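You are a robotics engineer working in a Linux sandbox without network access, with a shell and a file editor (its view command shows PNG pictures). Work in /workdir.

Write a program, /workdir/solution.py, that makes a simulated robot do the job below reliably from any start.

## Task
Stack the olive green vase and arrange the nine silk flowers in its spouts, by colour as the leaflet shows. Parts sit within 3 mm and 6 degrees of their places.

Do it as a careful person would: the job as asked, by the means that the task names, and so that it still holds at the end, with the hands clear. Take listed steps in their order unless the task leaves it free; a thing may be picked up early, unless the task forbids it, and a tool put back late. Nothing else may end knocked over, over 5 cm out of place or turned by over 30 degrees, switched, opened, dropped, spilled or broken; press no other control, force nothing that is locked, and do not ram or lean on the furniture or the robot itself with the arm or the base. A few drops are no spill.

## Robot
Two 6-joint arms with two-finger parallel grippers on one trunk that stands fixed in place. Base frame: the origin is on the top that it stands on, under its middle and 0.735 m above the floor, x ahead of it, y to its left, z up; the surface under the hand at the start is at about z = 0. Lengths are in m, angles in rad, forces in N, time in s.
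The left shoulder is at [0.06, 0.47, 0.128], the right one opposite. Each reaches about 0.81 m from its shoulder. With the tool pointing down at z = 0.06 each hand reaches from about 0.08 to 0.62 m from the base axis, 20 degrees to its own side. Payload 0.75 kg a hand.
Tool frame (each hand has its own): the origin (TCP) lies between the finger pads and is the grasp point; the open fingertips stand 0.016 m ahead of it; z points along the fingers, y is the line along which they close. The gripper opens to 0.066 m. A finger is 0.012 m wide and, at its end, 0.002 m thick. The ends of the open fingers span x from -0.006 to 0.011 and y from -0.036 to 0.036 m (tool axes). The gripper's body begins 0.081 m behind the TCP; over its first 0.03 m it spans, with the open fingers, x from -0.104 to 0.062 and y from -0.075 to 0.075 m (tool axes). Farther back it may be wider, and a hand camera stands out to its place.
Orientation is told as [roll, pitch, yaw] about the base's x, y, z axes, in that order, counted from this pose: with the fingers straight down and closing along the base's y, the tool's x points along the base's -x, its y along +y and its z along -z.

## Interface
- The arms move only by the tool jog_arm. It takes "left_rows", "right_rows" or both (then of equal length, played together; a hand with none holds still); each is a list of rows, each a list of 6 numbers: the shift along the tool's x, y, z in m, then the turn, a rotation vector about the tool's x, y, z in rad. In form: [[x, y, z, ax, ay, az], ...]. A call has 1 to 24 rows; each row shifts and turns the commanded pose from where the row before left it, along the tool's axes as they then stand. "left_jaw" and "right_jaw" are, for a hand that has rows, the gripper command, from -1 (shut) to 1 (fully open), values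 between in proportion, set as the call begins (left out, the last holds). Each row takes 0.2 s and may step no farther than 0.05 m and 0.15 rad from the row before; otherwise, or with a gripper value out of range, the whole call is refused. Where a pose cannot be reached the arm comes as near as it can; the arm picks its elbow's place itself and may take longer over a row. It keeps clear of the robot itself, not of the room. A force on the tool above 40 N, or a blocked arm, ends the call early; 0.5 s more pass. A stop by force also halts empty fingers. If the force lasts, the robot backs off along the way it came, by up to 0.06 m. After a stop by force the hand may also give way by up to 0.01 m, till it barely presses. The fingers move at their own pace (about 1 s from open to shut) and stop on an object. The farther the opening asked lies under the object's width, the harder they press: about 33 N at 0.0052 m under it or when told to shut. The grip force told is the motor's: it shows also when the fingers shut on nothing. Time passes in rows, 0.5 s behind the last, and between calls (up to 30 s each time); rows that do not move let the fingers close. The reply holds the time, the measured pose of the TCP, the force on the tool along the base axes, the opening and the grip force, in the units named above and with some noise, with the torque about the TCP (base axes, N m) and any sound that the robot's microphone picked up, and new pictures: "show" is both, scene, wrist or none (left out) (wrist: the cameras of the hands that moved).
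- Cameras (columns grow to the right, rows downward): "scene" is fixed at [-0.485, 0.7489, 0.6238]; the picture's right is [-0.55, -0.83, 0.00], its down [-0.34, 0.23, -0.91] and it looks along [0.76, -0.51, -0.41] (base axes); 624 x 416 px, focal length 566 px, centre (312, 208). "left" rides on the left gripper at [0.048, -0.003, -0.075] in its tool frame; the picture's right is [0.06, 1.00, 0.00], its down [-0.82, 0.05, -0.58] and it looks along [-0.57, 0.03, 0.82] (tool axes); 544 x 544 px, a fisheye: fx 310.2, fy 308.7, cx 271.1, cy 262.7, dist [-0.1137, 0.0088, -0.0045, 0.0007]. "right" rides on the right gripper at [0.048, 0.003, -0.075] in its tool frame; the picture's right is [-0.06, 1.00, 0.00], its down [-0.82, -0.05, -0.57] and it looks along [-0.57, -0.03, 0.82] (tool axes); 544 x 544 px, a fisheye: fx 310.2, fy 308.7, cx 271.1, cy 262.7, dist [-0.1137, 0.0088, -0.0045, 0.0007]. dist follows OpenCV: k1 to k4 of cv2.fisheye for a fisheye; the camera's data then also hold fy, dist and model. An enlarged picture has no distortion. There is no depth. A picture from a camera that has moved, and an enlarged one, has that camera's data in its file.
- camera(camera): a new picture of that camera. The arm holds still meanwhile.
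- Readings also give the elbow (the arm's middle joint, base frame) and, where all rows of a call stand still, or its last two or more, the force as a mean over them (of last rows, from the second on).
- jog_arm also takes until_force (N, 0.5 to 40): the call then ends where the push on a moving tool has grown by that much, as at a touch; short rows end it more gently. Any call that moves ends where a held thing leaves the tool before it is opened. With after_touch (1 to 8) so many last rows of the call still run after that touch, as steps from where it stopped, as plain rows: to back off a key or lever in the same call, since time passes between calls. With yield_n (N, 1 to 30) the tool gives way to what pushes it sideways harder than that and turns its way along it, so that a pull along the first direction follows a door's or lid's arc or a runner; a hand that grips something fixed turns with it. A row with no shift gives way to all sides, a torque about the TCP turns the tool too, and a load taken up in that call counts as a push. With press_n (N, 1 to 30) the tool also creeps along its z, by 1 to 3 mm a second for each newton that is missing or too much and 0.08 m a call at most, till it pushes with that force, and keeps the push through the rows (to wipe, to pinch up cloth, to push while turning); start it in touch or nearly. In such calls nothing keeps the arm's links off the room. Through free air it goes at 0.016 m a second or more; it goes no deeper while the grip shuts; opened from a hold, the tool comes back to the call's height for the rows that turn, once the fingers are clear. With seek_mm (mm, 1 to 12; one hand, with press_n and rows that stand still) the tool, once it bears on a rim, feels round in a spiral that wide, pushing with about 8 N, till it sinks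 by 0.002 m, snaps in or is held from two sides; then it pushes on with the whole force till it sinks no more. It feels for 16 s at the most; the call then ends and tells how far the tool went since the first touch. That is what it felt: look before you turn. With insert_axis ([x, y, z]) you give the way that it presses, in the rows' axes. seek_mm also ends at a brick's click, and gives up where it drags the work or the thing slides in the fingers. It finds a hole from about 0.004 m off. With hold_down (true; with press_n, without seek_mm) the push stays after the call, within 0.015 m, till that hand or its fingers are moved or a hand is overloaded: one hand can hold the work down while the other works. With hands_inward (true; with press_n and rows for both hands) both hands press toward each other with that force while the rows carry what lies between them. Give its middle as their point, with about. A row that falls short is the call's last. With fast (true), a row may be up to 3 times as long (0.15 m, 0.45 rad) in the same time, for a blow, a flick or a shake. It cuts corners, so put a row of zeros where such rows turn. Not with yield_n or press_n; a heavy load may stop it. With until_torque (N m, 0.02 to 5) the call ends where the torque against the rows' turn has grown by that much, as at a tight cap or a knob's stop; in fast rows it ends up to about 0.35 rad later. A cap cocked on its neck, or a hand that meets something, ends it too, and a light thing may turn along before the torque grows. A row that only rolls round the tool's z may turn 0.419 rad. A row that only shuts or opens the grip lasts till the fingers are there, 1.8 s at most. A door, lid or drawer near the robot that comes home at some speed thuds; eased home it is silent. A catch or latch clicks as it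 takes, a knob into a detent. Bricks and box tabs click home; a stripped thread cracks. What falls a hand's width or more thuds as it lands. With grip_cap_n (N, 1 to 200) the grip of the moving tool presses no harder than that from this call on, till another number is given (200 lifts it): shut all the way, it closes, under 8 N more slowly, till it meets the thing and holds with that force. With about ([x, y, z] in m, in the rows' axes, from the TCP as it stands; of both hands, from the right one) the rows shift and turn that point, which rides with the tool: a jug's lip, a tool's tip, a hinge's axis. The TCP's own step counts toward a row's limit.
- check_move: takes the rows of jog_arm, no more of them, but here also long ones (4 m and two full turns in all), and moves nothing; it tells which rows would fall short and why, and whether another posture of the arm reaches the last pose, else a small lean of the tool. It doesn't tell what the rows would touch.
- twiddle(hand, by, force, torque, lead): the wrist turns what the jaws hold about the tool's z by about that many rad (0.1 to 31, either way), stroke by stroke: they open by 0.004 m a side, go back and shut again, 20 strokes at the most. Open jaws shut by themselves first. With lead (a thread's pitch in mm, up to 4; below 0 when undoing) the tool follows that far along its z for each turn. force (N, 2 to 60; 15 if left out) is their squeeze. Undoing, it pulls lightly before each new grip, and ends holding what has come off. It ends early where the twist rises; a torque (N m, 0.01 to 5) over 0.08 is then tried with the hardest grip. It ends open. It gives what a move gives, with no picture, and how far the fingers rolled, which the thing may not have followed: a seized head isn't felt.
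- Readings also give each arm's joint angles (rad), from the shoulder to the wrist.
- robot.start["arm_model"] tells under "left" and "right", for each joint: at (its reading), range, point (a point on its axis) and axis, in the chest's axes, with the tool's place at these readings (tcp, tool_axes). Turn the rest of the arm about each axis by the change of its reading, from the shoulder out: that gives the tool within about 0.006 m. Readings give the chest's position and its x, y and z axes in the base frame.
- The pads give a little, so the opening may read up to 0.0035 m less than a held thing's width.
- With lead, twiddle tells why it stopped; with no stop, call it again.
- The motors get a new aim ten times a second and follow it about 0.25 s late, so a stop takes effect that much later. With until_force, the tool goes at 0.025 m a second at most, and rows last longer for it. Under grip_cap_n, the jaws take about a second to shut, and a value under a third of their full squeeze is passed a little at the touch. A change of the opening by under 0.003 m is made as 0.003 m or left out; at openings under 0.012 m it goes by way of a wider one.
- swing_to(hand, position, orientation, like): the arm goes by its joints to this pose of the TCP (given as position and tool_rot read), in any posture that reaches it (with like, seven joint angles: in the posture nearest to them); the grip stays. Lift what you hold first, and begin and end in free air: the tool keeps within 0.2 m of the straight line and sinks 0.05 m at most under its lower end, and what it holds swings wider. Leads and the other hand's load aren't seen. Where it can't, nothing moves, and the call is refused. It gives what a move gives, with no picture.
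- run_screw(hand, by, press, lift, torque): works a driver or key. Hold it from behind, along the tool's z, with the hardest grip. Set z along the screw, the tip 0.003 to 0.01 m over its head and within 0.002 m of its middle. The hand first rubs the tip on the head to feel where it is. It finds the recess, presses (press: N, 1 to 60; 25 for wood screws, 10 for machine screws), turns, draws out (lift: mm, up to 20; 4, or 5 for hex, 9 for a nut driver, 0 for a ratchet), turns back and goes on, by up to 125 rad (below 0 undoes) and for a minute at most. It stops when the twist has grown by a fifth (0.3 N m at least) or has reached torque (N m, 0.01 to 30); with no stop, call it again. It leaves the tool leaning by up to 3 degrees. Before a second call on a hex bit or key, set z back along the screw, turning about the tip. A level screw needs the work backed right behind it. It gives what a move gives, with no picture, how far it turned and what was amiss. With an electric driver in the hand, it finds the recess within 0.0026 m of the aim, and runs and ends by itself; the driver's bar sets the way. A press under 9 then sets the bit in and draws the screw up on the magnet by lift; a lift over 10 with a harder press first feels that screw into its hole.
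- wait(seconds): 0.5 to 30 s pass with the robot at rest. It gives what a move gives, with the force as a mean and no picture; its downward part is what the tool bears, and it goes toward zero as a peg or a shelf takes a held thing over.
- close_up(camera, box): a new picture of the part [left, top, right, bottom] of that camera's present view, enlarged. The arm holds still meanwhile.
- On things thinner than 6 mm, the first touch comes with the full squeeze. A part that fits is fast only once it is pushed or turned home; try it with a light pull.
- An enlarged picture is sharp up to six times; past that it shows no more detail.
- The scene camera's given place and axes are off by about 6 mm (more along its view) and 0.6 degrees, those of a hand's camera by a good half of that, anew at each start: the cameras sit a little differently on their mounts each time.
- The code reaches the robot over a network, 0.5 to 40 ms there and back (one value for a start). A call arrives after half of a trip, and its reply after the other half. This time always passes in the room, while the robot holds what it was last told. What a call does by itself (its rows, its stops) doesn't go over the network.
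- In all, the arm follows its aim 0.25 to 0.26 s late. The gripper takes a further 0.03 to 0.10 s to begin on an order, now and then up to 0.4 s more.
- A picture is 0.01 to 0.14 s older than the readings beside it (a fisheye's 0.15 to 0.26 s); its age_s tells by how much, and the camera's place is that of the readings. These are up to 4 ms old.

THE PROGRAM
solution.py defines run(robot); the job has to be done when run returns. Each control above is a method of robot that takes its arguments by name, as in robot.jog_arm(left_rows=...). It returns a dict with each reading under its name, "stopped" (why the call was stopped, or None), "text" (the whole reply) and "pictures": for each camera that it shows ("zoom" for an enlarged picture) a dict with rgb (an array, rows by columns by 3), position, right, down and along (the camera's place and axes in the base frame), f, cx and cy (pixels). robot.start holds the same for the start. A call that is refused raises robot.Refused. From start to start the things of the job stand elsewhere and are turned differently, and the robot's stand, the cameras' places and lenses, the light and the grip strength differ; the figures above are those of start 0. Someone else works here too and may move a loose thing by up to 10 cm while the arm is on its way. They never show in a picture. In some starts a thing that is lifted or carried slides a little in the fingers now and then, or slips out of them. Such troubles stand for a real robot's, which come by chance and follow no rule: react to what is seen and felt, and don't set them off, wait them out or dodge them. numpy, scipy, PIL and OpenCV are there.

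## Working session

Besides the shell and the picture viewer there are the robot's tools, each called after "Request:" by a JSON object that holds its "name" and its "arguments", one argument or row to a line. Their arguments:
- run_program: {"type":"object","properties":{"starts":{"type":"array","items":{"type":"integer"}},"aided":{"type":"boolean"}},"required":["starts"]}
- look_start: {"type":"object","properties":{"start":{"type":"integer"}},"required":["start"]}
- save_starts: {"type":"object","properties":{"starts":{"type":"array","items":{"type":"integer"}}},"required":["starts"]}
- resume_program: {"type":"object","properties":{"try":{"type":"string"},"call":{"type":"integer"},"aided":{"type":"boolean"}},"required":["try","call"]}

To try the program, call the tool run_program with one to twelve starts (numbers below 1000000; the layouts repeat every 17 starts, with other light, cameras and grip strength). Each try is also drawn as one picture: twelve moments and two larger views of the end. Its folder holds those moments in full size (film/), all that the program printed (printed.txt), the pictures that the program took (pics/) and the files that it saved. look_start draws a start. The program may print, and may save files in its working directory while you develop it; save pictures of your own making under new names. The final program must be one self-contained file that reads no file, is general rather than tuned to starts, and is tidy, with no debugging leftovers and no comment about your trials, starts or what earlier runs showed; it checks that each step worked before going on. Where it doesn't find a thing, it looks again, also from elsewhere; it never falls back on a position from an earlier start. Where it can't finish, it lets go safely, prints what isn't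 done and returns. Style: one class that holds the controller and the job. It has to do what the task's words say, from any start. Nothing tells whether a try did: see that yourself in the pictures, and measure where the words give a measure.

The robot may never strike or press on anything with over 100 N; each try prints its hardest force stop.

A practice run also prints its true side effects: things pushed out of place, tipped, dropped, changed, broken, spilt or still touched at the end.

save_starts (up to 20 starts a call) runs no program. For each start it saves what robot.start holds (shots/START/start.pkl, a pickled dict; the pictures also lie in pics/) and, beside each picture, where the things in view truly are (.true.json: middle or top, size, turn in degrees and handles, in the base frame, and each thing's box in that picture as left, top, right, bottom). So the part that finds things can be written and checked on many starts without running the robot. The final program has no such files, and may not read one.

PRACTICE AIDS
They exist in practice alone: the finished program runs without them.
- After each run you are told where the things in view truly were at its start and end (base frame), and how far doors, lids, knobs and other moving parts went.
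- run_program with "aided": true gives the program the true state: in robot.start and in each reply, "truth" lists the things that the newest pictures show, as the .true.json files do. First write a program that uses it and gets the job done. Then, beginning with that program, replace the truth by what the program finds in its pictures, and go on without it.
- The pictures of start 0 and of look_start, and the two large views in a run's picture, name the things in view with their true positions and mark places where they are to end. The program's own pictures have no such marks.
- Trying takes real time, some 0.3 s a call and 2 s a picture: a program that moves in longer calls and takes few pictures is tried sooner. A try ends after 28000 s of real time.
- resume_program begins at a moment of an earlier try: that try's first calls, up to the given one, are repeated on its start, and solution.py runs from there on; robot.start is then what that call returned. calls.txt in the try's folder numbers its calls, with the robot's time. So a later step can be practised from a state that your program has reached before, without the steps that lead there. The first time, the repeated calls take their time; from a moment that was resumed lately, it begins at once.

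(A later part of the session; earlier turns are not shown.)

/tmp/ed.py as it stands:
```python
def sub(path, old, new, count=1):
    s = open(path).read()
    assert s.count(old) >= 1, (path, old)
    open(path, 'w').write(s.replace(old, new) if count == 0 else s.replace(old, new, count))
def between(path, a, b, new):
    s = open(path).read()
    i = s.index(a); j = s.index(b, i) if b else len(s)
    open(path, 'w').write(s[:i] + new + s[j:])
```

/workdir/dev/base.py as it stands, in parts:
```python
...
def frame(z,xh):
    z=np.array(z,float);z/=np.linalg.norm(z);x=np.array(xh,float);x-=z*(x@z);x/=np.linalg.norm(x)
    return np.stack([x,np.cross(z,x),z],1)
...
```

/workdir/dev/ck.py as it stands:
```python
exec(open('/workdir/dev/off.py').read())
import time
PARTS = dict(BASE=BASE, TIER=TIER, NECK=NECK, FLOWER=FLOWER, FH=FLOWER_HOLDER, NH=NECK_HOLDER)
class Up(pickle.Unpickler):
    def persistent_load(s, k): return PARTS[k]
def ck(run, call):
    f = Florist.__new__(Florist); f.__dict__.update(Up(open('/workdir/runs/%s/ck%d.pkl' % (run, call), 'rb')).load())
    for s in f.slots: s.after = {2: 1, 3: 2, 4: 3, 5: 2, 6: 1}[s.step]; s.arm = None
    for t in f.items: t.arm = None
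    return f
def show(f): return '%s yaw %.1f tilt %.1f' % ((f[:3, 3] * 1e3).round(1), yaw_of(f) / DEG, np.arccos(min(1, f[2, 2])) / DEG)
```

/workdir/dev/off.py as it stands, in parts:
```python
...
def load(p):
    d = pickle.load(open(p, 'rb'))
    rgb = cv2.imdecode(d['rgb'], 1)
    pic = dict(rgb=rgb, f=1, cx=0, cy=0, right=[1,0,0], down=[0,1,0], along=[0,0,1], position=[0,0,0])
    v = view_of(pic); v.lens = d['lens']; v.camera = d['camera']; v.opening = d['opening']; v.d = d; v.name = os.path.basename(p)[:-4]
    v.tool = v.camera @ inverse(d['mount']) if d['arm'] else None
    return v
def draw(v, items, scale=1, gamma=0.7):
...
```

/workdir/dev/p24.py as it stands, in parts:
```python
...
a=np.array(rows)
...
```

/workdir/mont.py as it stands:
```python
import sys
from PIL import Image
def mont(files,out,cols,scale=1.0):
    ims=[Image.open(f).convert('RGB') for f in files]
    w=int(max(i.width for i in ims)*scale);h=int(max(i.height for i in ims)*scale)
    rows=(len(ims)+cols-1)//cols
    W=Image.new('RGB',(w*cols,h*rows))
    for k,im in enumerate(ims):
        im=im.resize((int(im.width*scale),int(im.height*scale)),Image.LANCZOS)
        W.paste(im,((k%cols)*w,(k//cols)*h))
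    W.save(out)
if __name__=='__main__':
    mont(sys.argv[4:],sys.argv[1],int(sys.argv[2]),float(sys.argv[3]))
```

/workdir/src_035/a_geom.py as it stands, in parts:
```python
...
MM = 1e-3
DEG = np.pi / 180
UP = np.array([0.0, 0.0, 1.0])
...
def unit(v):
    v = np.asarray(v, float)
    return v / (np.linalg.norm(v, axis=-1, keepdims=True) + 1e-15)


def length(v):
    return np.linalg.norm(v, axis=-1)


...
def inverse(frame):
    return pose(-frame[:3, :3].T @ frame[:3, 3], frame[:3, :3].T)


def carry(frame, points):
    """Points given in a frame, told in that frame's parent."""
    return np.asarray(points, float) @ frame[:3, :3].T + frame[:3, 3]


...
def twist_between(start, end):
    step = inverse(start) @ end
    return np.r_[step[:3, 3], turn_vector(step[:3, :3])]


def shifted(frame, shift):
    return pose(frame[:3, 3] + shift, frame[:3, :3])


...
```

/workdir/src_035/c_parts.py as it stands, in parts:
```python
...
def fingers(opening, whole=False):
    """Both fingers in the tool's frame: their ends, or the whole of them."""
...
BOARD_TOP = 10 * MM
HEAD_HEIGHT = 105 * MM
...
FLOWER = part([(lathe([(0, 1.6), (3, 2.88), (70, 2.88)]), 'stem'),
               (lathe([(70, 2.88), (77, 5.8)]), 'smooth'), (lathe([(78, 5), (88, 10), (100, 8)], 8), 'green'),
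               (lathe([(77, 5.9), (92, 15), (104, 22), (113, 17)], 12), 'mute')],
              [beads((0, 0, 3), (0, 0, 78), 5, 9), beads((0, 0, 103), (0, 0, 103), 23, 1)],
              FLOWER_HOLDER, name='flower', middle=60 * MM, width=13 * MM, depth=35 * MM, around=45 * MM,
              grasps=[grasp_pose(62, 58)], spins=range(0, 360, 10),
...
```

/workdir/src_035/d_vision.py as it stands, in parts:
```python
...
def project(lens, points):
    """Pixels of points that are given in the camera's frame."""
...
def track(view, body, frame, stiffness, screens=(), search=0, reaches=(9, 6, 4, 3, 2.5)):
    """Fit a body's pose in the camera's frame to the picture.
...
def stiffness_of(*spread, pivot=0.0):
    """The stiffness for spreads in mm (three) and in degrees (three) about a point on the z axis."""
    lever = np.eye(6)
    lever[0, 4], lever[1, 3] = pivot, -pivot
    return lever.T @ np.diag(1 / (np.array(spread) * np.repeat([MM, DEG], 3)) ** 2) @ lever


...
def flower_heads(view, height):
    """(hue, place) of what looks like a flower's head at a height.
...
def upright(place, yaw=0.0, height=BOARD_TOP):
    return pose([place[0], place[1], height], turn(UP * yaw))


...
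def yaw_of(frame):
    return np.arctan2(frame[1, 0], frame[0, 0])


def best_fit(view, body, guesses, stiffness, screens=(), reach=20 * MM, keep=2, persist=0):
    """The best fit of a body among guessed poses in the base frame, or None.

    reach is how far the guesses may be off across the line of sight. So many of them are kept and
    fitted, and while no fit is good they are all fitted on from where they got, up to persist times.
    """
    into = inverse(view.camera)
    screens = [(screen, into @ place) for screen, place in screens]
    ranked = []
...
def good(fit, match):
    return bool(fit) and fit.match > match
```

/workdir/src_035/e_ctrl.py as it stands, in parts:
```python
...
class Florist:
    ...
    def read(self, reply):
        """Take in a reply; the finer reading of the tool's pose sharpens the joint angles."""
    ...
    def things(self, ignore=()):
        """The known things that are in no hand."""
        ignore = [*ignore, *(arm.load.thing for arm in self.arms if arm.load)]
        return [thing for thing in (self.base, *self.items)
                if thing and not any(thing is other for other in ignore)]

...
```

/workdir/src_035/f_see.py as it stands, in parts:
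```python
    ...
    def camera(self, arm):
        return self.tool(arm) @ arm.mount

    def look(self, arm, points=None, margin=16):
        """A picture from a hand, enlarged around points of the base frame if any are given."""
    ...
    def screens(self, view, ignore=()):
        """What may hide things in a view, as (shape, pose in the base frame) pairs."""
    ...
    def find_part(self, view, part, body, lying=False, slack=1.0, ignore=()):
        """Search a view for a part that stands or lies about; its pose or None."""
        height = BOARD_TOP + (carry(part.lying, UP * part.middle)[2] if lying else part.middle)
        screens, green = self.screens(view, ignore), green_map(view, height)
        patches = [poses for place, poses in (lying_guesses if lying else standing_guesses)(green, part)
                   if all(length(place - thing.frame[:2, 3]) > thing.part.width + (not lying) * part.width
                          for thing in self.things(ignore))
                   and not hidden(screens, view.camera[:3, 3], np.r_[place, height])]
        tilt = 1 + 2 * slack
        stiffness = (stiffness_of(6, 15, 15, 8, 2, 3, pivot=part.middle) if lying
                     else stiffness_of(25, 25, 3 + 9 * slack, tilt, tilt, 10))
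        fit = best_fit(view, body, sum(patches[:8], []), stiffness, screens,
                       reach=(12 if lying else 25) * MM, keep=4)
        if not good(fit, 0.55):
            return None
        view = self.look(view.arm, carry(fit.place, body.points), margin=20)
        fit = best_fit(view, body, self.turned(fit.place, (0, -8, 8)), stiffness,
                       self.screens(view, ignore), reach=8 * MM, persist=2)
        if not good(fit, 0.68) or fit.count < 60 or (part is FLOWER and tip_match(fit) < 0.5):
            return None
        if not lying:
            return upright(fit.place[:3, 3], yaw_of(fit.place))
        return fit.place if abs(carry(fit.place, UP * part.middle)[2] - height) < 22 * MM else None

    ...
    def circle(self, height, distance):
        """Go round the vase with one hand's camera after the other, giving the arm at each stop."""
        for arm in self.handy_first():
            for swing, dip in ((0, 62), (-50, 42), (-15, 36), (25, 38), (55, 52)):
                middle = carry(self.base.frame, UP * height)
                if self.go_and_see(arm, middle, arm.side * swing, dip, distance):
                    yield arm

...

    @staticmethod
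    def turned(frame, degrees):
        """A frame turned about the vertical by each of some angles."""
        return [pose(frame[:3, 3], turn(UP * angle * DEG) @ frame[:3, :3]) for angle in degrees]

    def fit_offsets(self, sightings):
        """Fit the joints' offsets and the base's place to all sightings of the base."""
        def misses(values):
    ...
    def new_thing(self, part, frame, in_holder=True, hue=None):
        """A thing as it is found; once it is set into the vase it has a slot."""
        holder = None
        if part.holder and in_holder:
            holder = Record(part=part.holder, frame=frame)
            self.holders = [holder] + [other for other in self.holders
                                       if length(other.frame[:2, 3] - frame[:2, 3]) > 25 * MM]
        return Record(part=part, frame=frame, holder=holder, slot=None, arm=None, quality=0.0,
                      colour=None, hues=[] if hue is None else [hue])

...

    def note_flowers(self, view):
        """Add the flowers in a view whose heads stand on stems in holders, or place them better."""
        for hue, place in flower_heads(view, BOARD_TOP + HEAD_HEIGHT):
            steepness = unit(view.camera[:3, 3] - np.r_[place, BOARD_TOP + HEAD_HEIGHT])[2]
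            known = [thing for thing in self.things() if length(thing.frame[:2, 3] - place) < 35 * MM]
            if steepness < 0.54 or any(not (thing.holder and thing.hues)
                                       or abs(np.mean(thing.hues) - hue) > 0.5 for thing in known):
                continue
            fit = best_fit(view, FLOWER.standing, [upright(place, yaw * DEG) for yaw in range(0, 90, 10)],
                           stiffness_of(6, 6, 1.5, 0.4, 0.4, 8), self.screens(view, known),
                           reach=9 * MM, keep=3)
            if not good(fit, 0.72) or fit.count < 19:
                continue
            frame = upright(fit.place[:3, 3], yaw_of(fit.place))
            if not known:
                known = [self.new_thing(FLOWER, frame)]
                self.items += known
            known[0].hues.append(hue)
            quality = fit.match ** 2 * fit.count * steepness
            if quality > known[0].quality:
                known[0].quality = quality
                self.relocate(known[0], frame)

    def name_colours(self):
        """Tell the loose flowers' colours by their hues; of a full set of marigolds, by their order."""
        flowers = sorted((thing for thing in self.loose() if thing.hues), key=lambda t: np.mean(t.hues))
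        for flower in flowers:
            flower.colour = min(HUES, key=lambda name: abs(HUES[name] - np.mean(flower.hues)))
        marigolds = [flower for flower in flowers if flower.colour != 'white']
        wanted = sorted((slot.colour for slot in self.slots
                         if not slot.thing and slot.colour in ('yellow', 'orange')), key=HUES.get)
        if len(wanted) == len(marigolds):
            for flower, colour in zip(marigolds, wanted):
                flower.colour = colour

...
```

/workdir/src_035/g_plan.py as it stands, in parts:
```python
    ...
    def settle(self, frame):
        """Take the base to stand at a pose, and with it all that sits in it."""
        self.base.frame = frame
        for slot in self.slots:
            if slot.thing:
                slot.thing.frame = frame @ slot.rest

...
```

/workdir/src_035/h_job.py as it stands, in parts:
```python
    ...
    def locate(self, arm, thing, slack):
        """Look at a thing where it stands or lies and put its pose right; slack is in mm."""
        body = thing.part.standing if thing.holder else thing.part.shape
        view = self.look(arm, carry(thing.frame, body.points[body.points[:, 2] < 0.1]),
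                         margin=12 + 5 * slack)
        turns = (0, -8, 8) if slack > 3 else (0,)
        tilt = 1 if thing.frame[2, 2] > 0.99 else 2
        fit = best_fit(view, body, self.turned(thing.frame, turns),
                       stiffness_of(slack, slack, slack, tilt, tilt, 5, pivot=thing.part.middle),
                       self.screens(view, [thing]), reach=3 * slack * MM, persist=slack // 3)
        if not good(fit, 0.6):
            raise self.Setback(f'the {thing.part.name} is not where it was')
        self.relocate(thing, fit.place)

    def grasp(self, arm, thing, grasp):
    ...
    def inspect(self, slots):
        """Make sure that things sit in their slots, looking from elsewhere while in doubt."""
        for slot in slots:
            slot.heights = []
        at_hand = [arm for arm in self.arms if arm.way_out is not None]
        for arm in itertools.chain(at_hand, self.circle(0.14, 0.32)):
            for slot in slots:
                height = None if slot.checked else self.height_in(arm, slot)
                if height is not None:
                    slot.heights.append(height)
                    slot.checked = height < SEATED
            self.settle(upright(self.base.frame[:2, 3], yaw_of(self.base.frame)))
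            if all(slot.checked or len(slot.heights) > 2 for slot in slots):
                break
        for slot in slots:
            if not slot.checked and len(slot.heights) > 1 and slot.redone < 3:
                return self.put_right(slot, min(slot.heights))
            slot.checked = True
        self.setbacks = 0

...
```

```bash
cd /workdir && cat >> dev/p24.py <<'EOF'
print('=====')
for name, ok in (('old', lambda r: (r[:,6]>.72)&(r[:,7]>=19)&(r[:,5]>=.54)), ('new', lambda r: (r[:,6]>.66)&(r[:,7]>=19)&(r[:,9]>.72)&(r[:,5]>=.54)), ('new2', lambda r: (r[:,6]>.62)&(r[:,7]>=12)&(r[:,9]>.72)&(r[:,5]>=.5))):
    for s in np.unique(a[:,0]):
        A=a[a[:,0]==s]; views=list(np.unique(A[:,1])); r=A[(A[:,3]<25)]; r=r[ok(r)]
        print(name,int(s),'first', [min([views.index(v)+1 for v in r[r[:,2]==k][:,1]],default=99) for k in range(9)], 'count',[int((r[:,2]==k).sum()) for k in range(9)], len(views), 'err first', np.round([r[r[:,2]==k][0,11] for k in range(9)]).astype(int))
EOF
python3 dev/p24.py | sed -n '/=====/,$p'
```

```text
=====
old 41 first [1, 3, 3, 2, 3, 8, 1, 3, 1] count [7, 5, 6, 7, 6, 6, 5, 5, 6] 18 err first [2 6 6 2 6 3 1 5 2]
old 44 first [1, 3, 3, 2, 3, 10, 8, 3, 1] count [7, 4, 5, 8, 6, 3, 5, 5, 7] 18 err first [12  8  7  9  9  9 12  8 12]
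old 49 first [1, 3, 3, 2, 3, 8, 8, 3, 1] count [6, 4, 6, 8, 6, 6, 4, 5, 5] 18 err first [2 4 3 1 4 0 0 4 1]
old 52 first [1, 3, 3, 2, 3, 8, 8, 3, 1] count [7, 4, 6, 7, 6, 6, 5, 5, 6] 18 err first [4 2 2 3 1 1 2 1 3]
old 54 first [1, 3, 3, 2, 3, 8, 1, 3, 1] count [7, 3, 6, 6, 6, 4, 5, 7, 6] 18 err first [ 9 10  9  8 10  6  7 11  8]
old 57 first [1, 3, 3, 7, 3, 8, 8, 3, 1] count [6, 4, 6, 6, 6, 5, 4, 7, 5] 18 err first [ 8  7  4 12  6  5  6  7  6]
old 61 first [1, 3, 3, 2, 3, 9, 8, 3, 1] count [7, 4, 6, 9, 6, 5, 5, 6, 7] 18 err first [13  9  7 11 10 10 12  8 12]
old 62 first [1, 3, 3, 2, 3, 8, 8, 3, 1] count [7, 3, 6, 3, 6, 5, 4, 5, 4] 18 err first [4 3 1 5 1 3 3 2 4]
new 41 first [1, 3, 3, 2, 3, 8, 1, 6, 1] count [7, 5, 6, 7, 6, 6, 5, 2, 7] 18 err first [2 6 6 2 6 3 1 4 2]
new 44 first [1, 3, 3, 3, 3, 11, 8, 3, 1] count [6, 4, 6, 6, 6, 3, 4, 4, 6] 18 err first [12  8  7 10  9  7 12  8 12]
new 49 first [1, 3, 3, 2, 3, 8, 1, 3, 1] count [5, 4, 6, 8, 6, 6, 5, 5, 5] 18 err first [2 4 3 1 4 0 2 4 1]
new 52 first [1, 3, 3, 2, 3, 8, 8, 3, 1] count [6, 4, 6, 7, 6, 6, 4, 4, 5] 18 err first [4 2 2 3 1 1 2 1 3]
new 54 first [1, 3, 3, 8, 3, 8, 8, 6, 1] count [6, 4, 5, 6, 6, 5, 3, 4, 5] 18 err first [ 9 10  9  6 10  6  6 11  8]
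new 57 first [1, 3, 3, 7, 3, 8, 8, 6, 1] count [6, 4, 6, 6, 6, 5, 5, 4, 5] 18 err first [ 8  7  4 12  6  5  6  8  6]
new 61 first [1, 3, 4, 2, 3, 9, 8, 3, 1] count [7, 5, 5, 9, 6, 5, 5, 5, 7] 18 err first [13  9  6 11 10 10 12  8 12]
new 62 first [1, 3, 3, 8, 3, 8, 8, 6, 1] count [6, 4, 6, 2, 6, 5, 4, 3, 4] 18 err first [4 3 1 4 1 3 3 4 4]
new2 41 first [1, 3, 3, 2, 3, 8, 1, 6, 1] count [7, 5, 6, 9, 6, 6, 7, 3, 7] 18 err first [2 6 6 2 6 3 1 4 2]
new2 44 first [1, 3, 3, 3, 3, 11, 2, 3, 1] count [6, 5, 6, 8, 6, 3, 6, 6, 7] 18 err first [12  8  7 10  9  7 10  8 12]
new2 49 first [1, 3, 3, 2, 3, 8, 1, 3, 1] count [5, 5, 6, 9, 6, 6, 6, 5, 6] 18 err first [2 4 3 1 4 0 2 4 1]
new2 52 first [1, 3, 3, 2, 3, 8, 8, 3, 1] count [6, 5, 6, 9, 6, 6, 4, 5, 6] 18 err first [4 2 2 3 1 1 2 1 3]
new2 54 first [1, 3, 3, 8, 3, 8, 8, 6, 1] count [6, 5, 5, 7, 6, 5, 4, 4, 5] 18 err first [ 9 10  9  6 10  6  6 11  8]
new2 57 first [1, 3, 3, 7, 3, 8, 8, 6, 1] count [7, 5, 6, 7, 6, 5, 6, 4, 6] 18 err first [ 8  7  4 12  6  5  6  8  6]
new2 61 first [1, 3, 4, 2, 3, 8, 2, 3, 1] count [7, 6, 5, 10, 6, 6, 6, 6, 8] 18 err first [13  9  6 11 10 11 13  8 12]
new2 62 first [1, 3, 3, 8, 3, 8, 8, 6, 1] count [6, 5, 6, 3, 6, 5, 4, 5, 4] 18 err first [4 3 1 4 1 3 3 4 4]
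```

```bash
cd /workdir && python3 - <<'EOF'
exec(open('/workdir/dev/ed.py').read())
between('src/f_see.py', "    def note_flowers(self, view):", "    def name_colours(self):", '''    def note_flowers(self, view):
        """Note the flower heads in a view.

        The leaflet shows flowers too, so a new one counts only if an enlarged picture shows it
        standing in a holder.
        """
        body, stiffness = FLOWER.standing, stiffness_of(6, 6, 1.5, 0.4, 0.4, 8)
        for hue, place in flower_heads(view, BOARD_TOP + HEAD_HEIGHT):
            steepness = unit(view.camera[:3, 3] - np.r_[place, BOARD_TOP + HEAD_HEIGHT])[2]
            known = [thing for thing in self.things() if length(thing.frame[:2, 3] - place) < 35 * MM]
            if steepness < 0.5 or any(not (thing.holder and thing.hues)
                                      or abs(np.mean(thing.hues) - hue) > 0.5 for thing in known):
                continue
            fit = best_fit(view, body, self.turned(upright(place), range(0, 90, 10)), stiffness,
                           self.screens(view, known), reach=9 * MM, keep=3)
            if known and good(fit, 0.72):
                known[0].hues.append(hue)
            elif not known and good(fit, 0.62):
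                close = self.look(view.arm, carry(fit.place, body.points))
                fit = best_fit(close, body, self.turned(stood_up(fit.place), (0, -10, 10)), stiffness,
                               self.screens(close), reach=5 * MM, persist=1)
                if good(fit, 0.72) and fit.count >= 40:
                    self.items.append(self.new_thing(FLOWER, stood_up(fit.place), hue=hue))

''')
sub('src/f_see.py', '''        return Record(part=part, frame=frame, holder=holder, slot=None, arm=None, quality=0.0,
                      colour=None, hues=[] if hue is None else [hue])''', '''        return Record(part=part, frame=frame, holder=holder, slot=None, arm=None, colour=None,
                      hues=[] if hue is None else [hue])''')
sub('src/d_vision.py', '''def best_fit(''', '''def stood_up(frame):
    """A pose set level on the board."""
    return upright(frame[:2, 3], yaw_of(frame))


def best_fit(''')
sub('src/f_see.py', "return upright(fit.place[:3, 3], yaw_of(fit.place))", "return stood_up(fit.place)")
sub('src/h_job.py', "self.settle(upright(self.base.frame[:2, 3], yaw_of(self.base.frame)))", "self.settle(stood_up(self.base.frame))")
sub('src/f_see.py', '''    @staticmethod
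    def relocate(thing, frame):
        thing.frame = frame
        if thing.holder:
            thing.holder.frame = frame

''', '')
sub('src/h_job.py', "        self.relocate(thing, fit.place)\n", "        thing.frame = fit.place\n        if thing.holder:\n            thing.holder.frame = fit.place\n")
EOF
grep -n "relocate\|quality" src/* ; cat > dev/p25.py <<'EOF'
exec(open('/workdir/dev/off.py').read())
ims=[]
for p in sys.argv[1:]:
    v = load(p); m = v.d['mount']; body = fingers(v.opening)
    old = max(v.d['fits'], key=lambda f: f[3])
    print(p, old[3], v.opening, (old[2][:3,3]-old[1][:3,3])*1e3, v.rgb.shape)
    im = draw(v, [(body, old[2], ())], 1, 0.45)
    cv2.imwrite('/tmp/f%d.png' % len(ims), im); ims.append(im)
EOF
python3 dev/p25.py runs/037_start44/v/0001.pkl runs/037_start49/v/0001.pkl runs/037_start41/v/0001.pkl runs/037_start61/v/0001.pkl && python3 mont.py /tmp/m.jpg 2 1.3 /tmp/f[0-3].png
```

```text
runs/037_start44/v/0001.pkl 0.7263157894736842 0.066 [ 0.1 -0.2  4. ] (544, 544, 3)
runs/037_start49/v/0001.pkl 0.8055555555555556 0.0661 [ 3.3 -1.1 -3. ] (544, 544, 3)
runs/037_start41/v/0001.pkl 0.7758620689655172 0.0659 [-0.  -1.5  3.7] (544, 544, 3)
runs/037_start61/v/0001.pkl 0.9950248756218906 0.0659 [-2.7  1.3  1.3] (544, 544, 3)
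```

View /tmp/m.jpg

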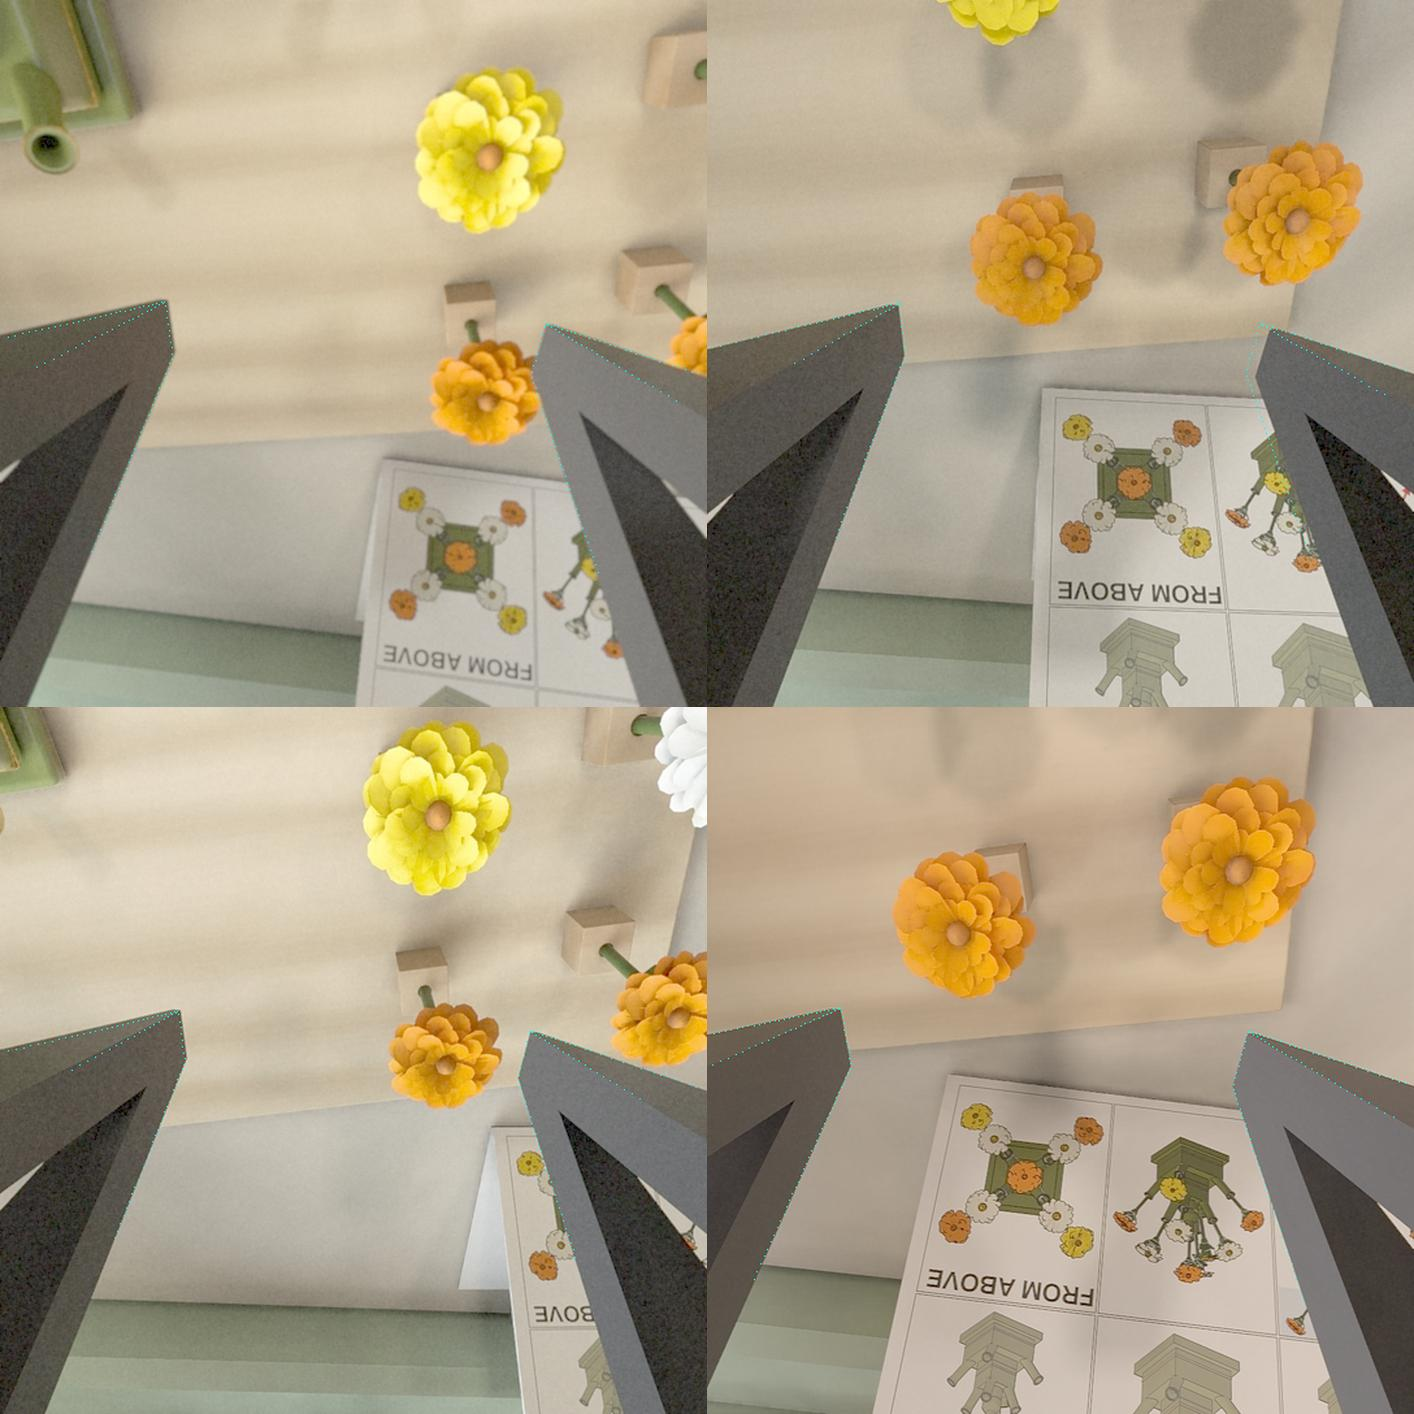

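```bash
cd /workdir && sed -i "s/    crease = (front.min(1) > 0) \& ((sides\[:, 0\] \* sides\[:, 1\]).sum(1) < 0.5)/    crease = (front.min(1) > 0) \& ((sides[:, 0] * sides[:, 1]).sum(1) < 0.5) \& (body.kinds != 'open')/" src/d_vision.py && grep -n "crease =" src/d_vision.py && cat > dev/p23.py <<'EOF'
exec(open('/workdir/dev/ck.py').read())
out=[]
for run in sorted(glob.glob('runs/037_*') + glob.glob('runs/035_*') + glob.glob('runs/031_*') + glob.glob('runs/02[3-6]_*')):
  for c in (1, 2):
    p = '%s/v/%04d.pkl' % (run, c)
    if not os.path.exists(p): continue
    v = load(p); m = v.d['mount']; body = fingers(v.opening)
    old = max(v.d['fits'], key=lambda f: f[3])
    fits = [track(v, body, shifted(inverse(m), UP * d * MM), stiffness_of(5, 5, 5, 0.1, 0.1, 0.1), search=45, reaches=(14, 9, 6, 4, 3, 2.5)) for d in range(-8, 9, 4)]
    b = max(fits, key=lambda f: f.match)
    d = (b.frame[:3, 3] - old[2][:3, 3]) * 1e3
    out.append((old[3], b.match, length(d)))
    if b.match < 0.95 or length(d) > 0.6: print(run[-11:], v.d['arm'][0], 'old %.2f' % old[3], 'new %.2f' % b.match, b.count, 'change', d, 'vs given', (b.frame[:3, 3] - inverse(m)[:3, 3]) * 1e3, ' '.join('%2.0f' % (99 * f.match) for f in fits))
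out=np.array(out); print(len(out), np.percentile(out, [0, 5, 25, 50, 95], axis=0).round(2).tolist())
EOF
python3 dev/p23.py
```

```text
78:    crease = (front.min(1) > 0) & ((sides[:, 0] * sides[:, 1]).sum(1) < 0.5) & (body.kinds != 'open')
024_start21 r old 0.71 new 0.76 133 change [ 0. -0.  0.] vs given [ 0. -0.  0.] 68 75 74 73 74
024_start30 r old 0.74 new 0.79 141 change [-0.  0. -0.] vs given [-0.  0. -0.] 68 78 78 78 75
025_start21 r old 0.71 new 0.76 133 change [ 0. -0.  0.] vs given [ 0. -0.  0.] 68 75 74 73 74
026_start34 l old 0.81 new 0.83 142 change [ 0. -0.  0.] vs given [ 0. -0.  0.] 71 82 82 82 77
035_start41 l old 0.78 new 0.79 135 change [ 0. -0.  0.] vs given [ 0. -0.  0.] 72 78 78 74 76
035_start41 r old 0.83 new 0.93 147 change [-0.   0.1 -0.1] vs given [-0.   0.1 -0.1] 69 92 91 91 79
035_start44 l old 0.73 new 0.78 140 change [-1.  -1.7  4.4] vs given [-1.  -1.7  4.4] 69 75 75 75 77
035_start49 l old 0.82 new 0.83 140 change [ 0.7  0.7 -2.8] vs given [ 0.7  0.7 -2.8] 82 81 81 80 54
035_start51 r old 0.90 new 0.78 143 change [ 0.1 -0.5  0.4] vs given [ 0.1 -0.5  0.4] 73 74 78 78 64
037_start41 l old 0.78 new 0.79 135 change [ 0. -0.  0.] vs given [ 0. -0.  0.] 72 78 78 74 76
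037_start41 r old 0.83 new 0.93 146 change [-0.  0.  0.] vs given [-0.  0.  0.] 69 91 91 92 78
037_start44 l old 0.73 new 0.78 140 change [-1.  -1.7  4.4] vs given [-1.  -1.7  4.4] 69 75 75 75 77
037_start49 l old 0.81 new 0.82 141 change [ 0.7  0.7 -2.8] vs given [ 0.7  0.7 -2.8] 81 81 81 80 55
76 [[0.71, 0.76, 0.0], [0.74, 0.78, 0.01], [0.9, 0.98, 0.02], [0.95, 0.99, 0.03], [0.99, 1.0, 1.19]]
```

```bash
cd /workdir && cat > dev/p26.py <<'EOF'
exec(open('/workdir/dev/off.py').read())
for k, p in enumerate(['024_start21/v/0002','024_start30/v/0002','026_start34/v/0001','037_start41/v/0001','037_start44/v/0001','037_start49/v/0001','035_start51/v/0002', '037_start61/v/0001']):
    v = load('runs/' + p + '.pkl'); body = fingers(v.opening); given = v.d['fits'][2][1]
    print(p, end=': ')
    for rot in (0.1, 0.3, 0.6):
        fits = [track(v, body, shifted(given, UP * d * MM), stiffness_of(5, 5, 5, rot, rot, rot), search=45, reaches=(14, 9, 6, 4, 3, 2.5)) for d in range(-8, 9, 4)]
        b = max(fits, key=lambda f: f.match)
        t = twist_between(inverse(given), inverse(b.frame))
        print('%.2f' % b.match, t[:3] * 1e3, t[3:] / DEG, end=' | ')
        if rot == 0.1: 
            im = draw(v, [(body, b.frame, ())], 1, 0.45)
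            px = project(v.lens, carry(b.frame, b.points))
            for q in px[~b.found]: cv2.circle(im, tuple(q.round().astype(int)), 2, (0, 0, 255), 1)
            cv2.imwrite('/tmp/f%d.png' % k, im[200:480])
    print()
EOF
python3 dev/p26.py; python3 mont.py /tmp/m.jpg 2 1.3 /tmp/f[0-7].png
```

```text
024_start21/v/0002: 0.75 [ -1.    0.8 -14.4] [-0.  0.  0.] | 0.91 [ -0.8   0.3 -14.1] [-0.1 -0.1  0.3] | 1.00 [ -0.4  -0.5 -14. ] [-0.5 -0.3  0.6] | 
024_start30/v/0002: 0.79 [-0.7 -1.2 -6. ] [-0. -0.  0.] | 0.98 [ 0.6 -2.2 -2.4] [-0.  -0.1  0.3] | 0.99 [ 1.1 -2.3 -2.4] [-0.1 -0.4  0.4] | 
026_start34/v/0001: 0.83 [ 5.3 -0.8 -0.7] [-0. -0. -0.] | 1.00 [ 5.  -0.6 -1. ] [-0.1  0.1 -0.3] | 1.00 [ 4.7 -0.8 -1. ] [-0.2  0.3 -0.4] | 
037_start41/v/0001: 0.77 [ 0.   1.5 -7.7] [-0. -0. -0.] | 0.99 [-0.2  1.8 -8.1] [-0.1  0.1 -0.4] | 0.99 [-0.3  1.6 -8.1] [-0.2  0.1 -0.4] | 
037_start44/v/0001: 0.79 [ 0.9  1.9 -4.4] [-0.  0.  0.] | 0.99 [-0.3  0.5 -0.4] [-0.1  0.1 -0.4] | 0.99 [-0.4  0.3 -0.4] [-0.2  0.1 -0.5] | 
037_start49/v/0001: 0.82 [-4.   0.4 -2.2] [-0.  0. -0.] | 0.99 [-4.2  0.1 -1.9] [-0.   0.1 -0.3] | 0.99 [-4.6 -0.1 -1.9] [-0.2  0.3 -0.3] | 
035_start51/v/0002: 0.74 [0.8 1.5 3.5] [ 0. -0. -0.] | 1.00 [0.7 1.  4. ] [-0.1 -0.  -0.4] | 1.00 [0.9 0.7 4. ] [-0.2 -0.1 -0.5] | 
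037_start61/v/0001: 1.00 [ 2.7 -1.3  6.7] [-0.  0.  0.] | 1.00 [ 2.5 -1.3  6.7] [-0.   0.1  0. ] | 1.00 [ 2.1 -1.4  6.6] [-0.1  0.3  0. ] | 
```

View /tmp/m.jpg

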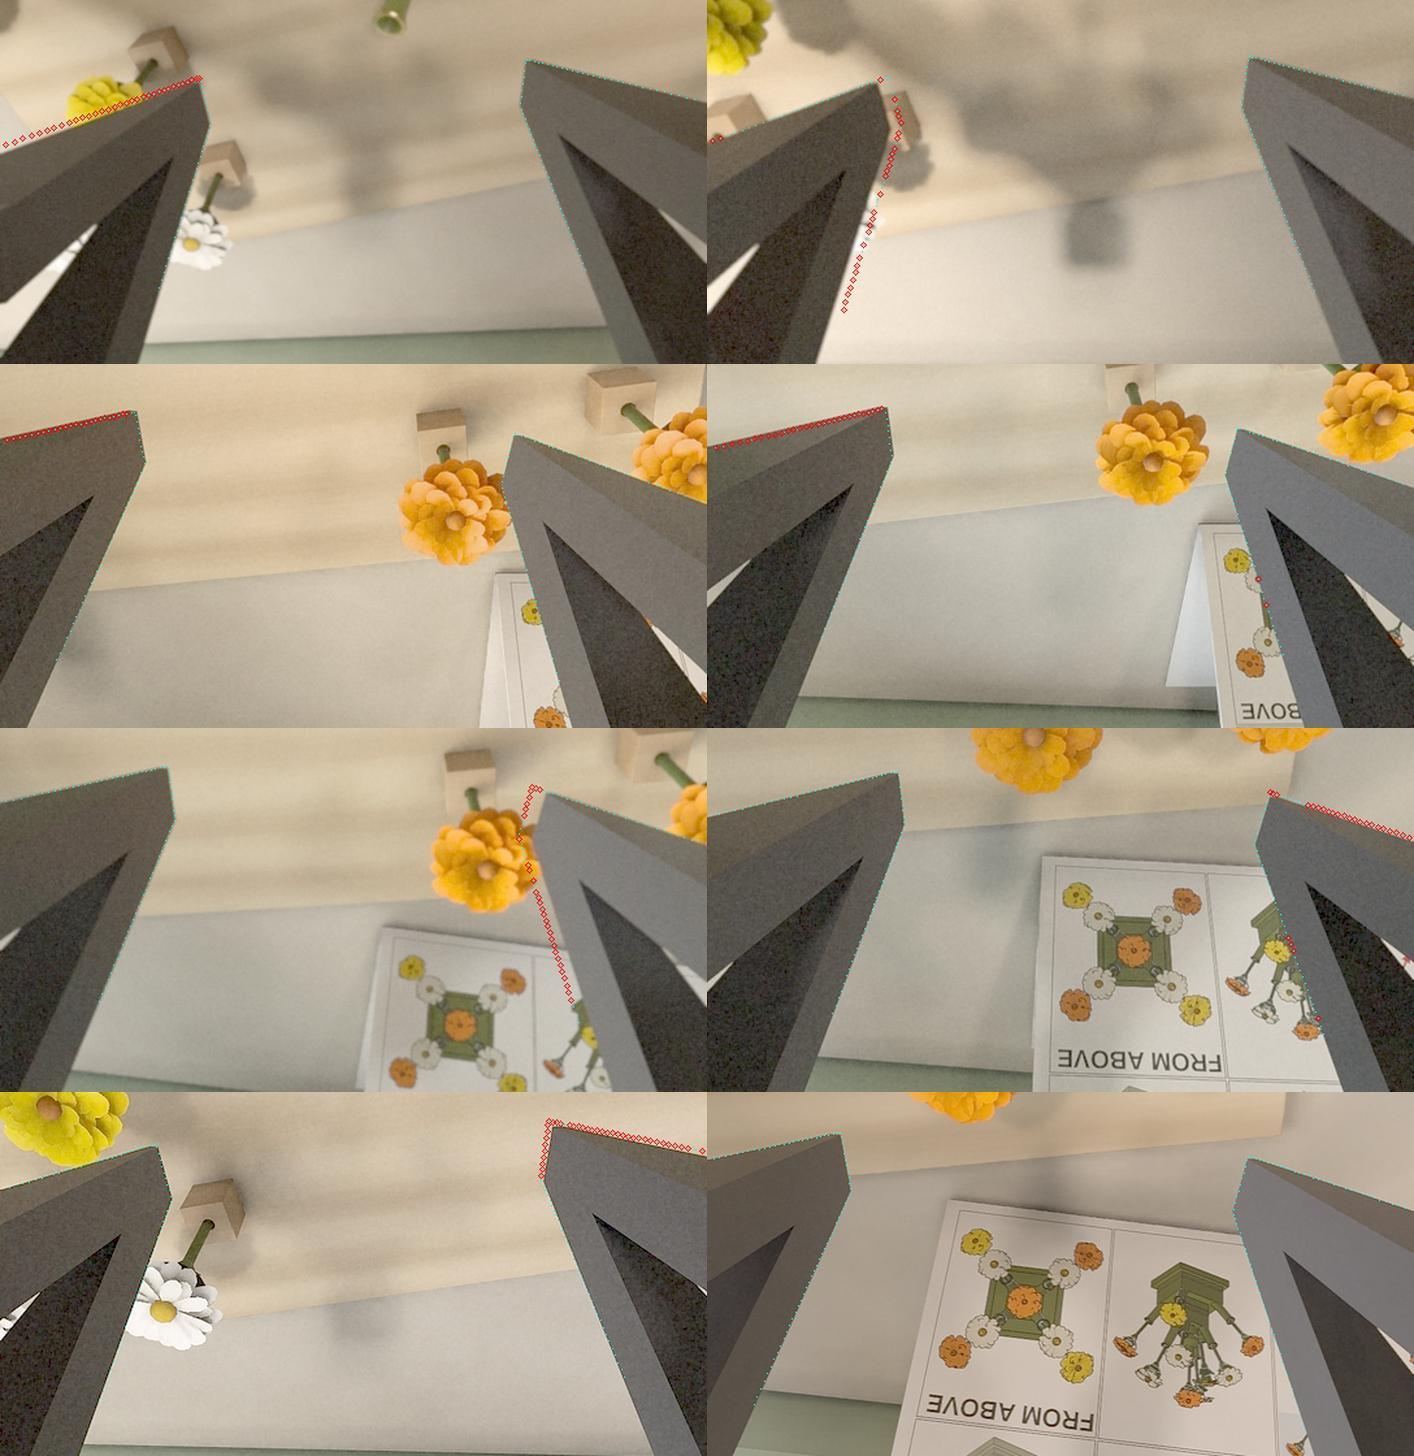

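```bash
cd /workdir && cat > dev/p23.py <<'EOF'
exec(open('/workdir/dev/ck.py').read())
np.set_printoptions(precision=2)
res={}
for run in sorted(glob.glob('runs/037_*') + glob.glob('runs/035_*') + glob.glob('runs/031_*') + glob.glob('runs/02[3-6]_*')):
  for c in (1, 2):
    p = '%s/v/%04d.pkl' % (run, c)
    if not os.path.exists(p): continue
    v = load(p); body = fingers(v.opening); given = v.d['fits'][len(v.d['fits']) // 2][1]
    R = block_diag(given[:3, :3], given[:3, :3])
    for name, st in (('iso.4', stiffness_of(5, 5, 5, .4, .4, .4)), ('roll', R.T @ stiffness_of(5, 5, 5, .15, .15, .6) @ R), ('z', stiffness_of(5, 5, 5, .3, .15, .5))):
        fits = [track(v, body, shifted(given, UP * d * MM), st, search=45, reaches=(14, 9, 6, 4, 3, 2.5)) for d in range(-8, 9, 4)]
        b = max(fits, key=lambda f: f.match); t = twist_between(inverse(given), inverse(b.frame))
        res.setdefault((name, v.d['arm']), []).append(np.r_[b.match, t[:3] * 1e3, t[3:] / DEG])
for k in sorted(res):
    a = np.array(res[k]); print(k, len(a), np.sort(a[:, 0])[:6], 'mean', a[:, 1:].mean(0), 'sd', a[:, 1:].std(0))
EOF
python3 dev/p23.py
```

```text
('iso.4', 'left') 38 [0.98 0.98 0.99 0.99 0.99 0.99] mean [ 0.47 -0.53 -1.06 -0.1   0.09 -0.09] sd [2.22 1.91 4.4  0.07 0.06 0.2 ]
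('iso.4', 'right') 38 [0.97 0.98 0.98 0.98 0.99 0.99] mean [ 0.69 -0.86 -1.25 -0.11 -0.12  0.05] sd [1.64 1.71 5.33 0.08 0.05 0.2 ]
('roll', 'left') 38 [0.98 0.98 0.99 0.99 0.99 0.99] mean [ 0.62 -0.42 -1.05 -0.02  0.02 -0.1 ] sd [2.23 1.91 4.39 0.01 0.01 0.21]
('roll', 'right') 38 [0.97 0.97 0.99 0.99 0.99 0.99] mean [ 0.49 -0.73 -1.24 -0.02 -0.02  0.05] sd [1.64 1.68 5.32 0.01 0.01 0.21]
('z', 'left') 38 [0.98 0.98 0.99 0.99 0.99 0.99] mean [ 0.46 -0.42 -1.05 -0.02  0.1  -0.09] sd [2.25 1.91 4.39 0.01 0.08 0.2 ]
('z', 'right') 38 [0.97 0.98 0.98 0.98 0.99 0.99] mean [ 0.65 -0.73 -1.24 -0.02 -0.1   0.05] sd [1.62 1.68 5.33 0.01 0.07 0.2 ]
```

```bash
cd /workdir && sed -i "s/ \& (body.kinds != 'open')$//" src/d_vision.py && grep -n "crease =" src/d_vision.py && sed -i "s/stiffness_of(5, 5, 5, 0.1, 0.1, 0.1)/stiffness_of(5, 5, 5, 0.4, 0.4, 0.4)/" src/f_see.py && sed -i "s/, ('roll', R.T.*:$/,):/" dev/p23.py && python3 dev/p23.py
```

```text
78:    crease = (front.min(1) > 0) & ((sides[:, 0] * sides[:, 1]).sum(1) < 0.5)
('iso.4', 'left') 38 [0.87 0.89 0.89 0.9  0.92 0.93] mean [ 0.52 -0.5  -1.07 -0.07  0.07 -0.1 ] sd [2.21 1.91 4.4  0.08 0.06 0.2 ]
('iso.4', 'right') 38 [0.89 0.9  0.9  0.91 0.91 0.92] mean [ 0.61 -0.82 -1.24 -0.08 -0.08  0.07] sd [1.64 1.7  5.32 0.09 0.05 0.21]
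```

```bash
cd /workdir && python3 dev/stat.py 035 031 2>&1 | cut -c1-220 | head -60; cat dev/t7.py | head -40
```

```text
F flower       n 126 med   9.92 | low 6.42(s48:378) 6.54(s50:175) 6.63(s45:312) | high 19.65(s49:513) 22.71(s41:519) 22.93(s51:504)
F neck         n  16 med  12.44 | low 7.50(s41:153) 8.42(s40:154) 8.61(s47:174) | high 13.37(s45:131) 13.96(s42:129) 14.30(s48:157)
F tier         n  18 med  12.06 | low 2.32(s42:82) 6.51(s49:92) 8.66(s51:92) | high 14.63(s41:106) 14.95(s47:95) 16.96(s41:91)
calcall        n  14 med  30.00 | low 29.00(s39:29) 29.00(s42:29) 29.00(s43:29) | high 35.00(s44:35) 36.00(s51:36) 38.00(s41:38)
check2         n  14 med  -0.40 | low -1.30(s43:95) -1.20(s48:122) -0.90(s45:92) | high 0.00(s36:95) 0.10(s49:99) 0.70(s44:102)
check3         n  14 med   1.00 | low -0.10(s41:159) 0.40(s45:137) 0.50(s42:135) | high 1.70(s47:180) 1.80(s36:133) 1.90(s49:141)
checkflower    n 265 med   0.10 | low -1.70(s50:564) -1.40(s42:546) -1.30(s39:556) | high 22.30(s42:553) 99.00(s36:545) 99.00(s50:567)
foot flower    n 126 med  -1.00 | low -2.50(s36:261) -2.30(s41:519) -2.20(s36:216) | high 1.30(s48:555) 1.40(s40:199) 2.00(s50:220)
foot neck      n  16 med  -2.85 | low -3.40(s43:128) -3.30(s39:125) -3.20(s50:128) | high -1.70(s41:153) 10.50(s44:168) 12.10(s44:148)
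foot tier      n  18 med  -0.95 | low -1.50(s47:126) -1.40(s44:95) -1.40(s48:115) | high 11.50(s47:80) 11.90(s48:86) 12.70(s47:95)
load flower    n 251 med   1.00 | low 0.71(s41:317) 0.75(s46:288) 0.83(s39:347) | high 1.00(s51:485) 1.00(s51:527) 1.00(s51:529)
load neck      n  30 med   0.80 | low 0.67(s44:152) 0.73(s50:113) 0.76(s42:107) | high 0.86(s41:134) 0.87(s40:135) 0.87(s51:120)
load tier      n  32 med   0.76 | low 0.64(s36:71) 0.65(s47:84) 0.67(s41:95) | high 0.80(s48:90) 0.81(s39:67) 0.82(s42:69)
locate flower  n 381 med   0.94 | low 0.77(s40:481) 0.83(s39:466) 0.83(s39:470) | high 0.99(s51:328) 1.00(s44:582) 1.00(s48:439)
locate neck    n  42 med   0.76 | low 0.63(s50:102) 0.66(s40:124) 0.67(s49:106) | high 0.81(s43:106) 0.83(s51:103) 0.84(s51:106)
locate tier    n  45 med   0.78 | low 0.69(s44:68) 0.70(s44:63) 0.70(s48:61) | high 0.85(s50:59) 0.86(s40:81) 0.87(s50:52)
mount          n  14 med   0.94 | low 0.82(s44:35) 0.82(s49:34) 0.91(s36:30) | high 0.97(s45:32) 0.97(s50:29) 0.98(s39:29)
nlow           n 160 med   1.00 | low 1.00(s36:127) 1.00(s36:172) 1.00(s36:216) | high 2.00(s48:115) 3.00(s44:196) 3.00(s47:126)
nsight flower  n 126 med   2.00 | low 2.00(s36:172) 2.00(s36:216) 2.00(s36:261) | high 3.00(s46:173) 3.00(s46:395) 3.00(s46:483)
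nsight neck    n  16 med   2.50 | low 2.00(s36:127) 2.00(s39:125) 2.00(s43:128) | high 5.00(s44:148) 8.00(s44:168) 10.00(s44:196)
nsight tier    n  18 med   3.00 | low 2.00(s36:88) 2.00(s39:83) 2.00(s40:111) | high 5.00(s41:106) 7.00(s47:126) 7.00(s48:115)
side flower    n 126 med   1.70 | low 0.41(s40:513) 0.50(s39:363) 0.50(s49:318) | high 3.59(s49:424) 3.91(s41:475) 4.16(s42:265)
side neck      n  16 med   1.46 | low 0.20(s46:123) 0.64(s41:153) 0.72(s40:154) | high 2.31(s48:157) 2.40(s50:128) 5.50(s44:168)
side tier      n  18 med   1.25 | low 0.20(s42:82) 0.81(s49:92) 1.00(s45:85) | high 2.50(s48:115) 5.19(s47:80) 5.32(s48:86)
sight flower   n 259 med   0.80 | low 0.64(s36:386) 0.66(s36:383) 0.67(s40:415) | high 0.91(s44:270) 0.92(s49:170) 0.93(s50:205)
sight neck     n  41 med   0.76 | low 0.70(s48:150) 0.72(s42:122) 0.72(s44:135) | high 0.86(s40:139) 0.87(s47:155) 0.87(s51:121)
sight tier     n  47 med   0.92 | low 0.84(s44:89) 0.86(s45:79) 0.87(s36:81) | high 0.97(s39:71) 0.97(s49:75) 0.97(s50:75)
sightn flower  n 259 med 412.00 | low 52.00(s46:152) 59.00(s50:158) 73.00(s40:185) | high 701.00(s49:502) 705.00(s39:486) 723.00(s43:490)
sightn neck    n  41 med 703.00 | low 558.00(s43:117) 572.00(s49:121) 575.00(s48:145) | high 749.00(s44:164) 749.00(s45:124) 758.00(s40:145)
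sightn tier    n  47 med 136.00 | low 123.00(s51:78) 125.00(s40:98) 125.00(s48:71) | high 148.00(s47:119) 156.00(s42:76) 160.00(s42:70)
surveycall     n  15 med  54.00 | low 50.00(s43:50) 50.00(s50:50) 51.00(s39:51) | high 59.00(s44:59) 60.00(s51:60) 79.00(s40:79)
# fault injection: drops with a sideways swing
class Faulty(Dev):
    dropped = set()
    def set_in(self, arm):
        L = arm.load
        if L.slot.step not in self.dropped and L.slot.step in (3, 4):
            self.dropped.add(L.slot.step)
            t = shifted(self.tool(arm), np.array([0.0, 0, 0.02]) + (np.array([0.09, 0.09, 0]) if L.slot.step == 3 else np.array([0.07, -0.2, 0.05])))
            self.travel(arm, t @ pose(axes=turn([0, 0.5 * (L.slot.step == 3), 0])))
            self.set_jaws(arm, 0.03, 3); self.set_jaws(arm, 0, 4); log('DROPPED')
            self.check_grip(arm)
        super().set_in(arm)
    def take(self, slot, *a):
        if slot.step == 5: raise KeyboardInterrupt
        super().take(slot, *a)
def run(robot):
    go(Faulty(Spy(robot)))
```

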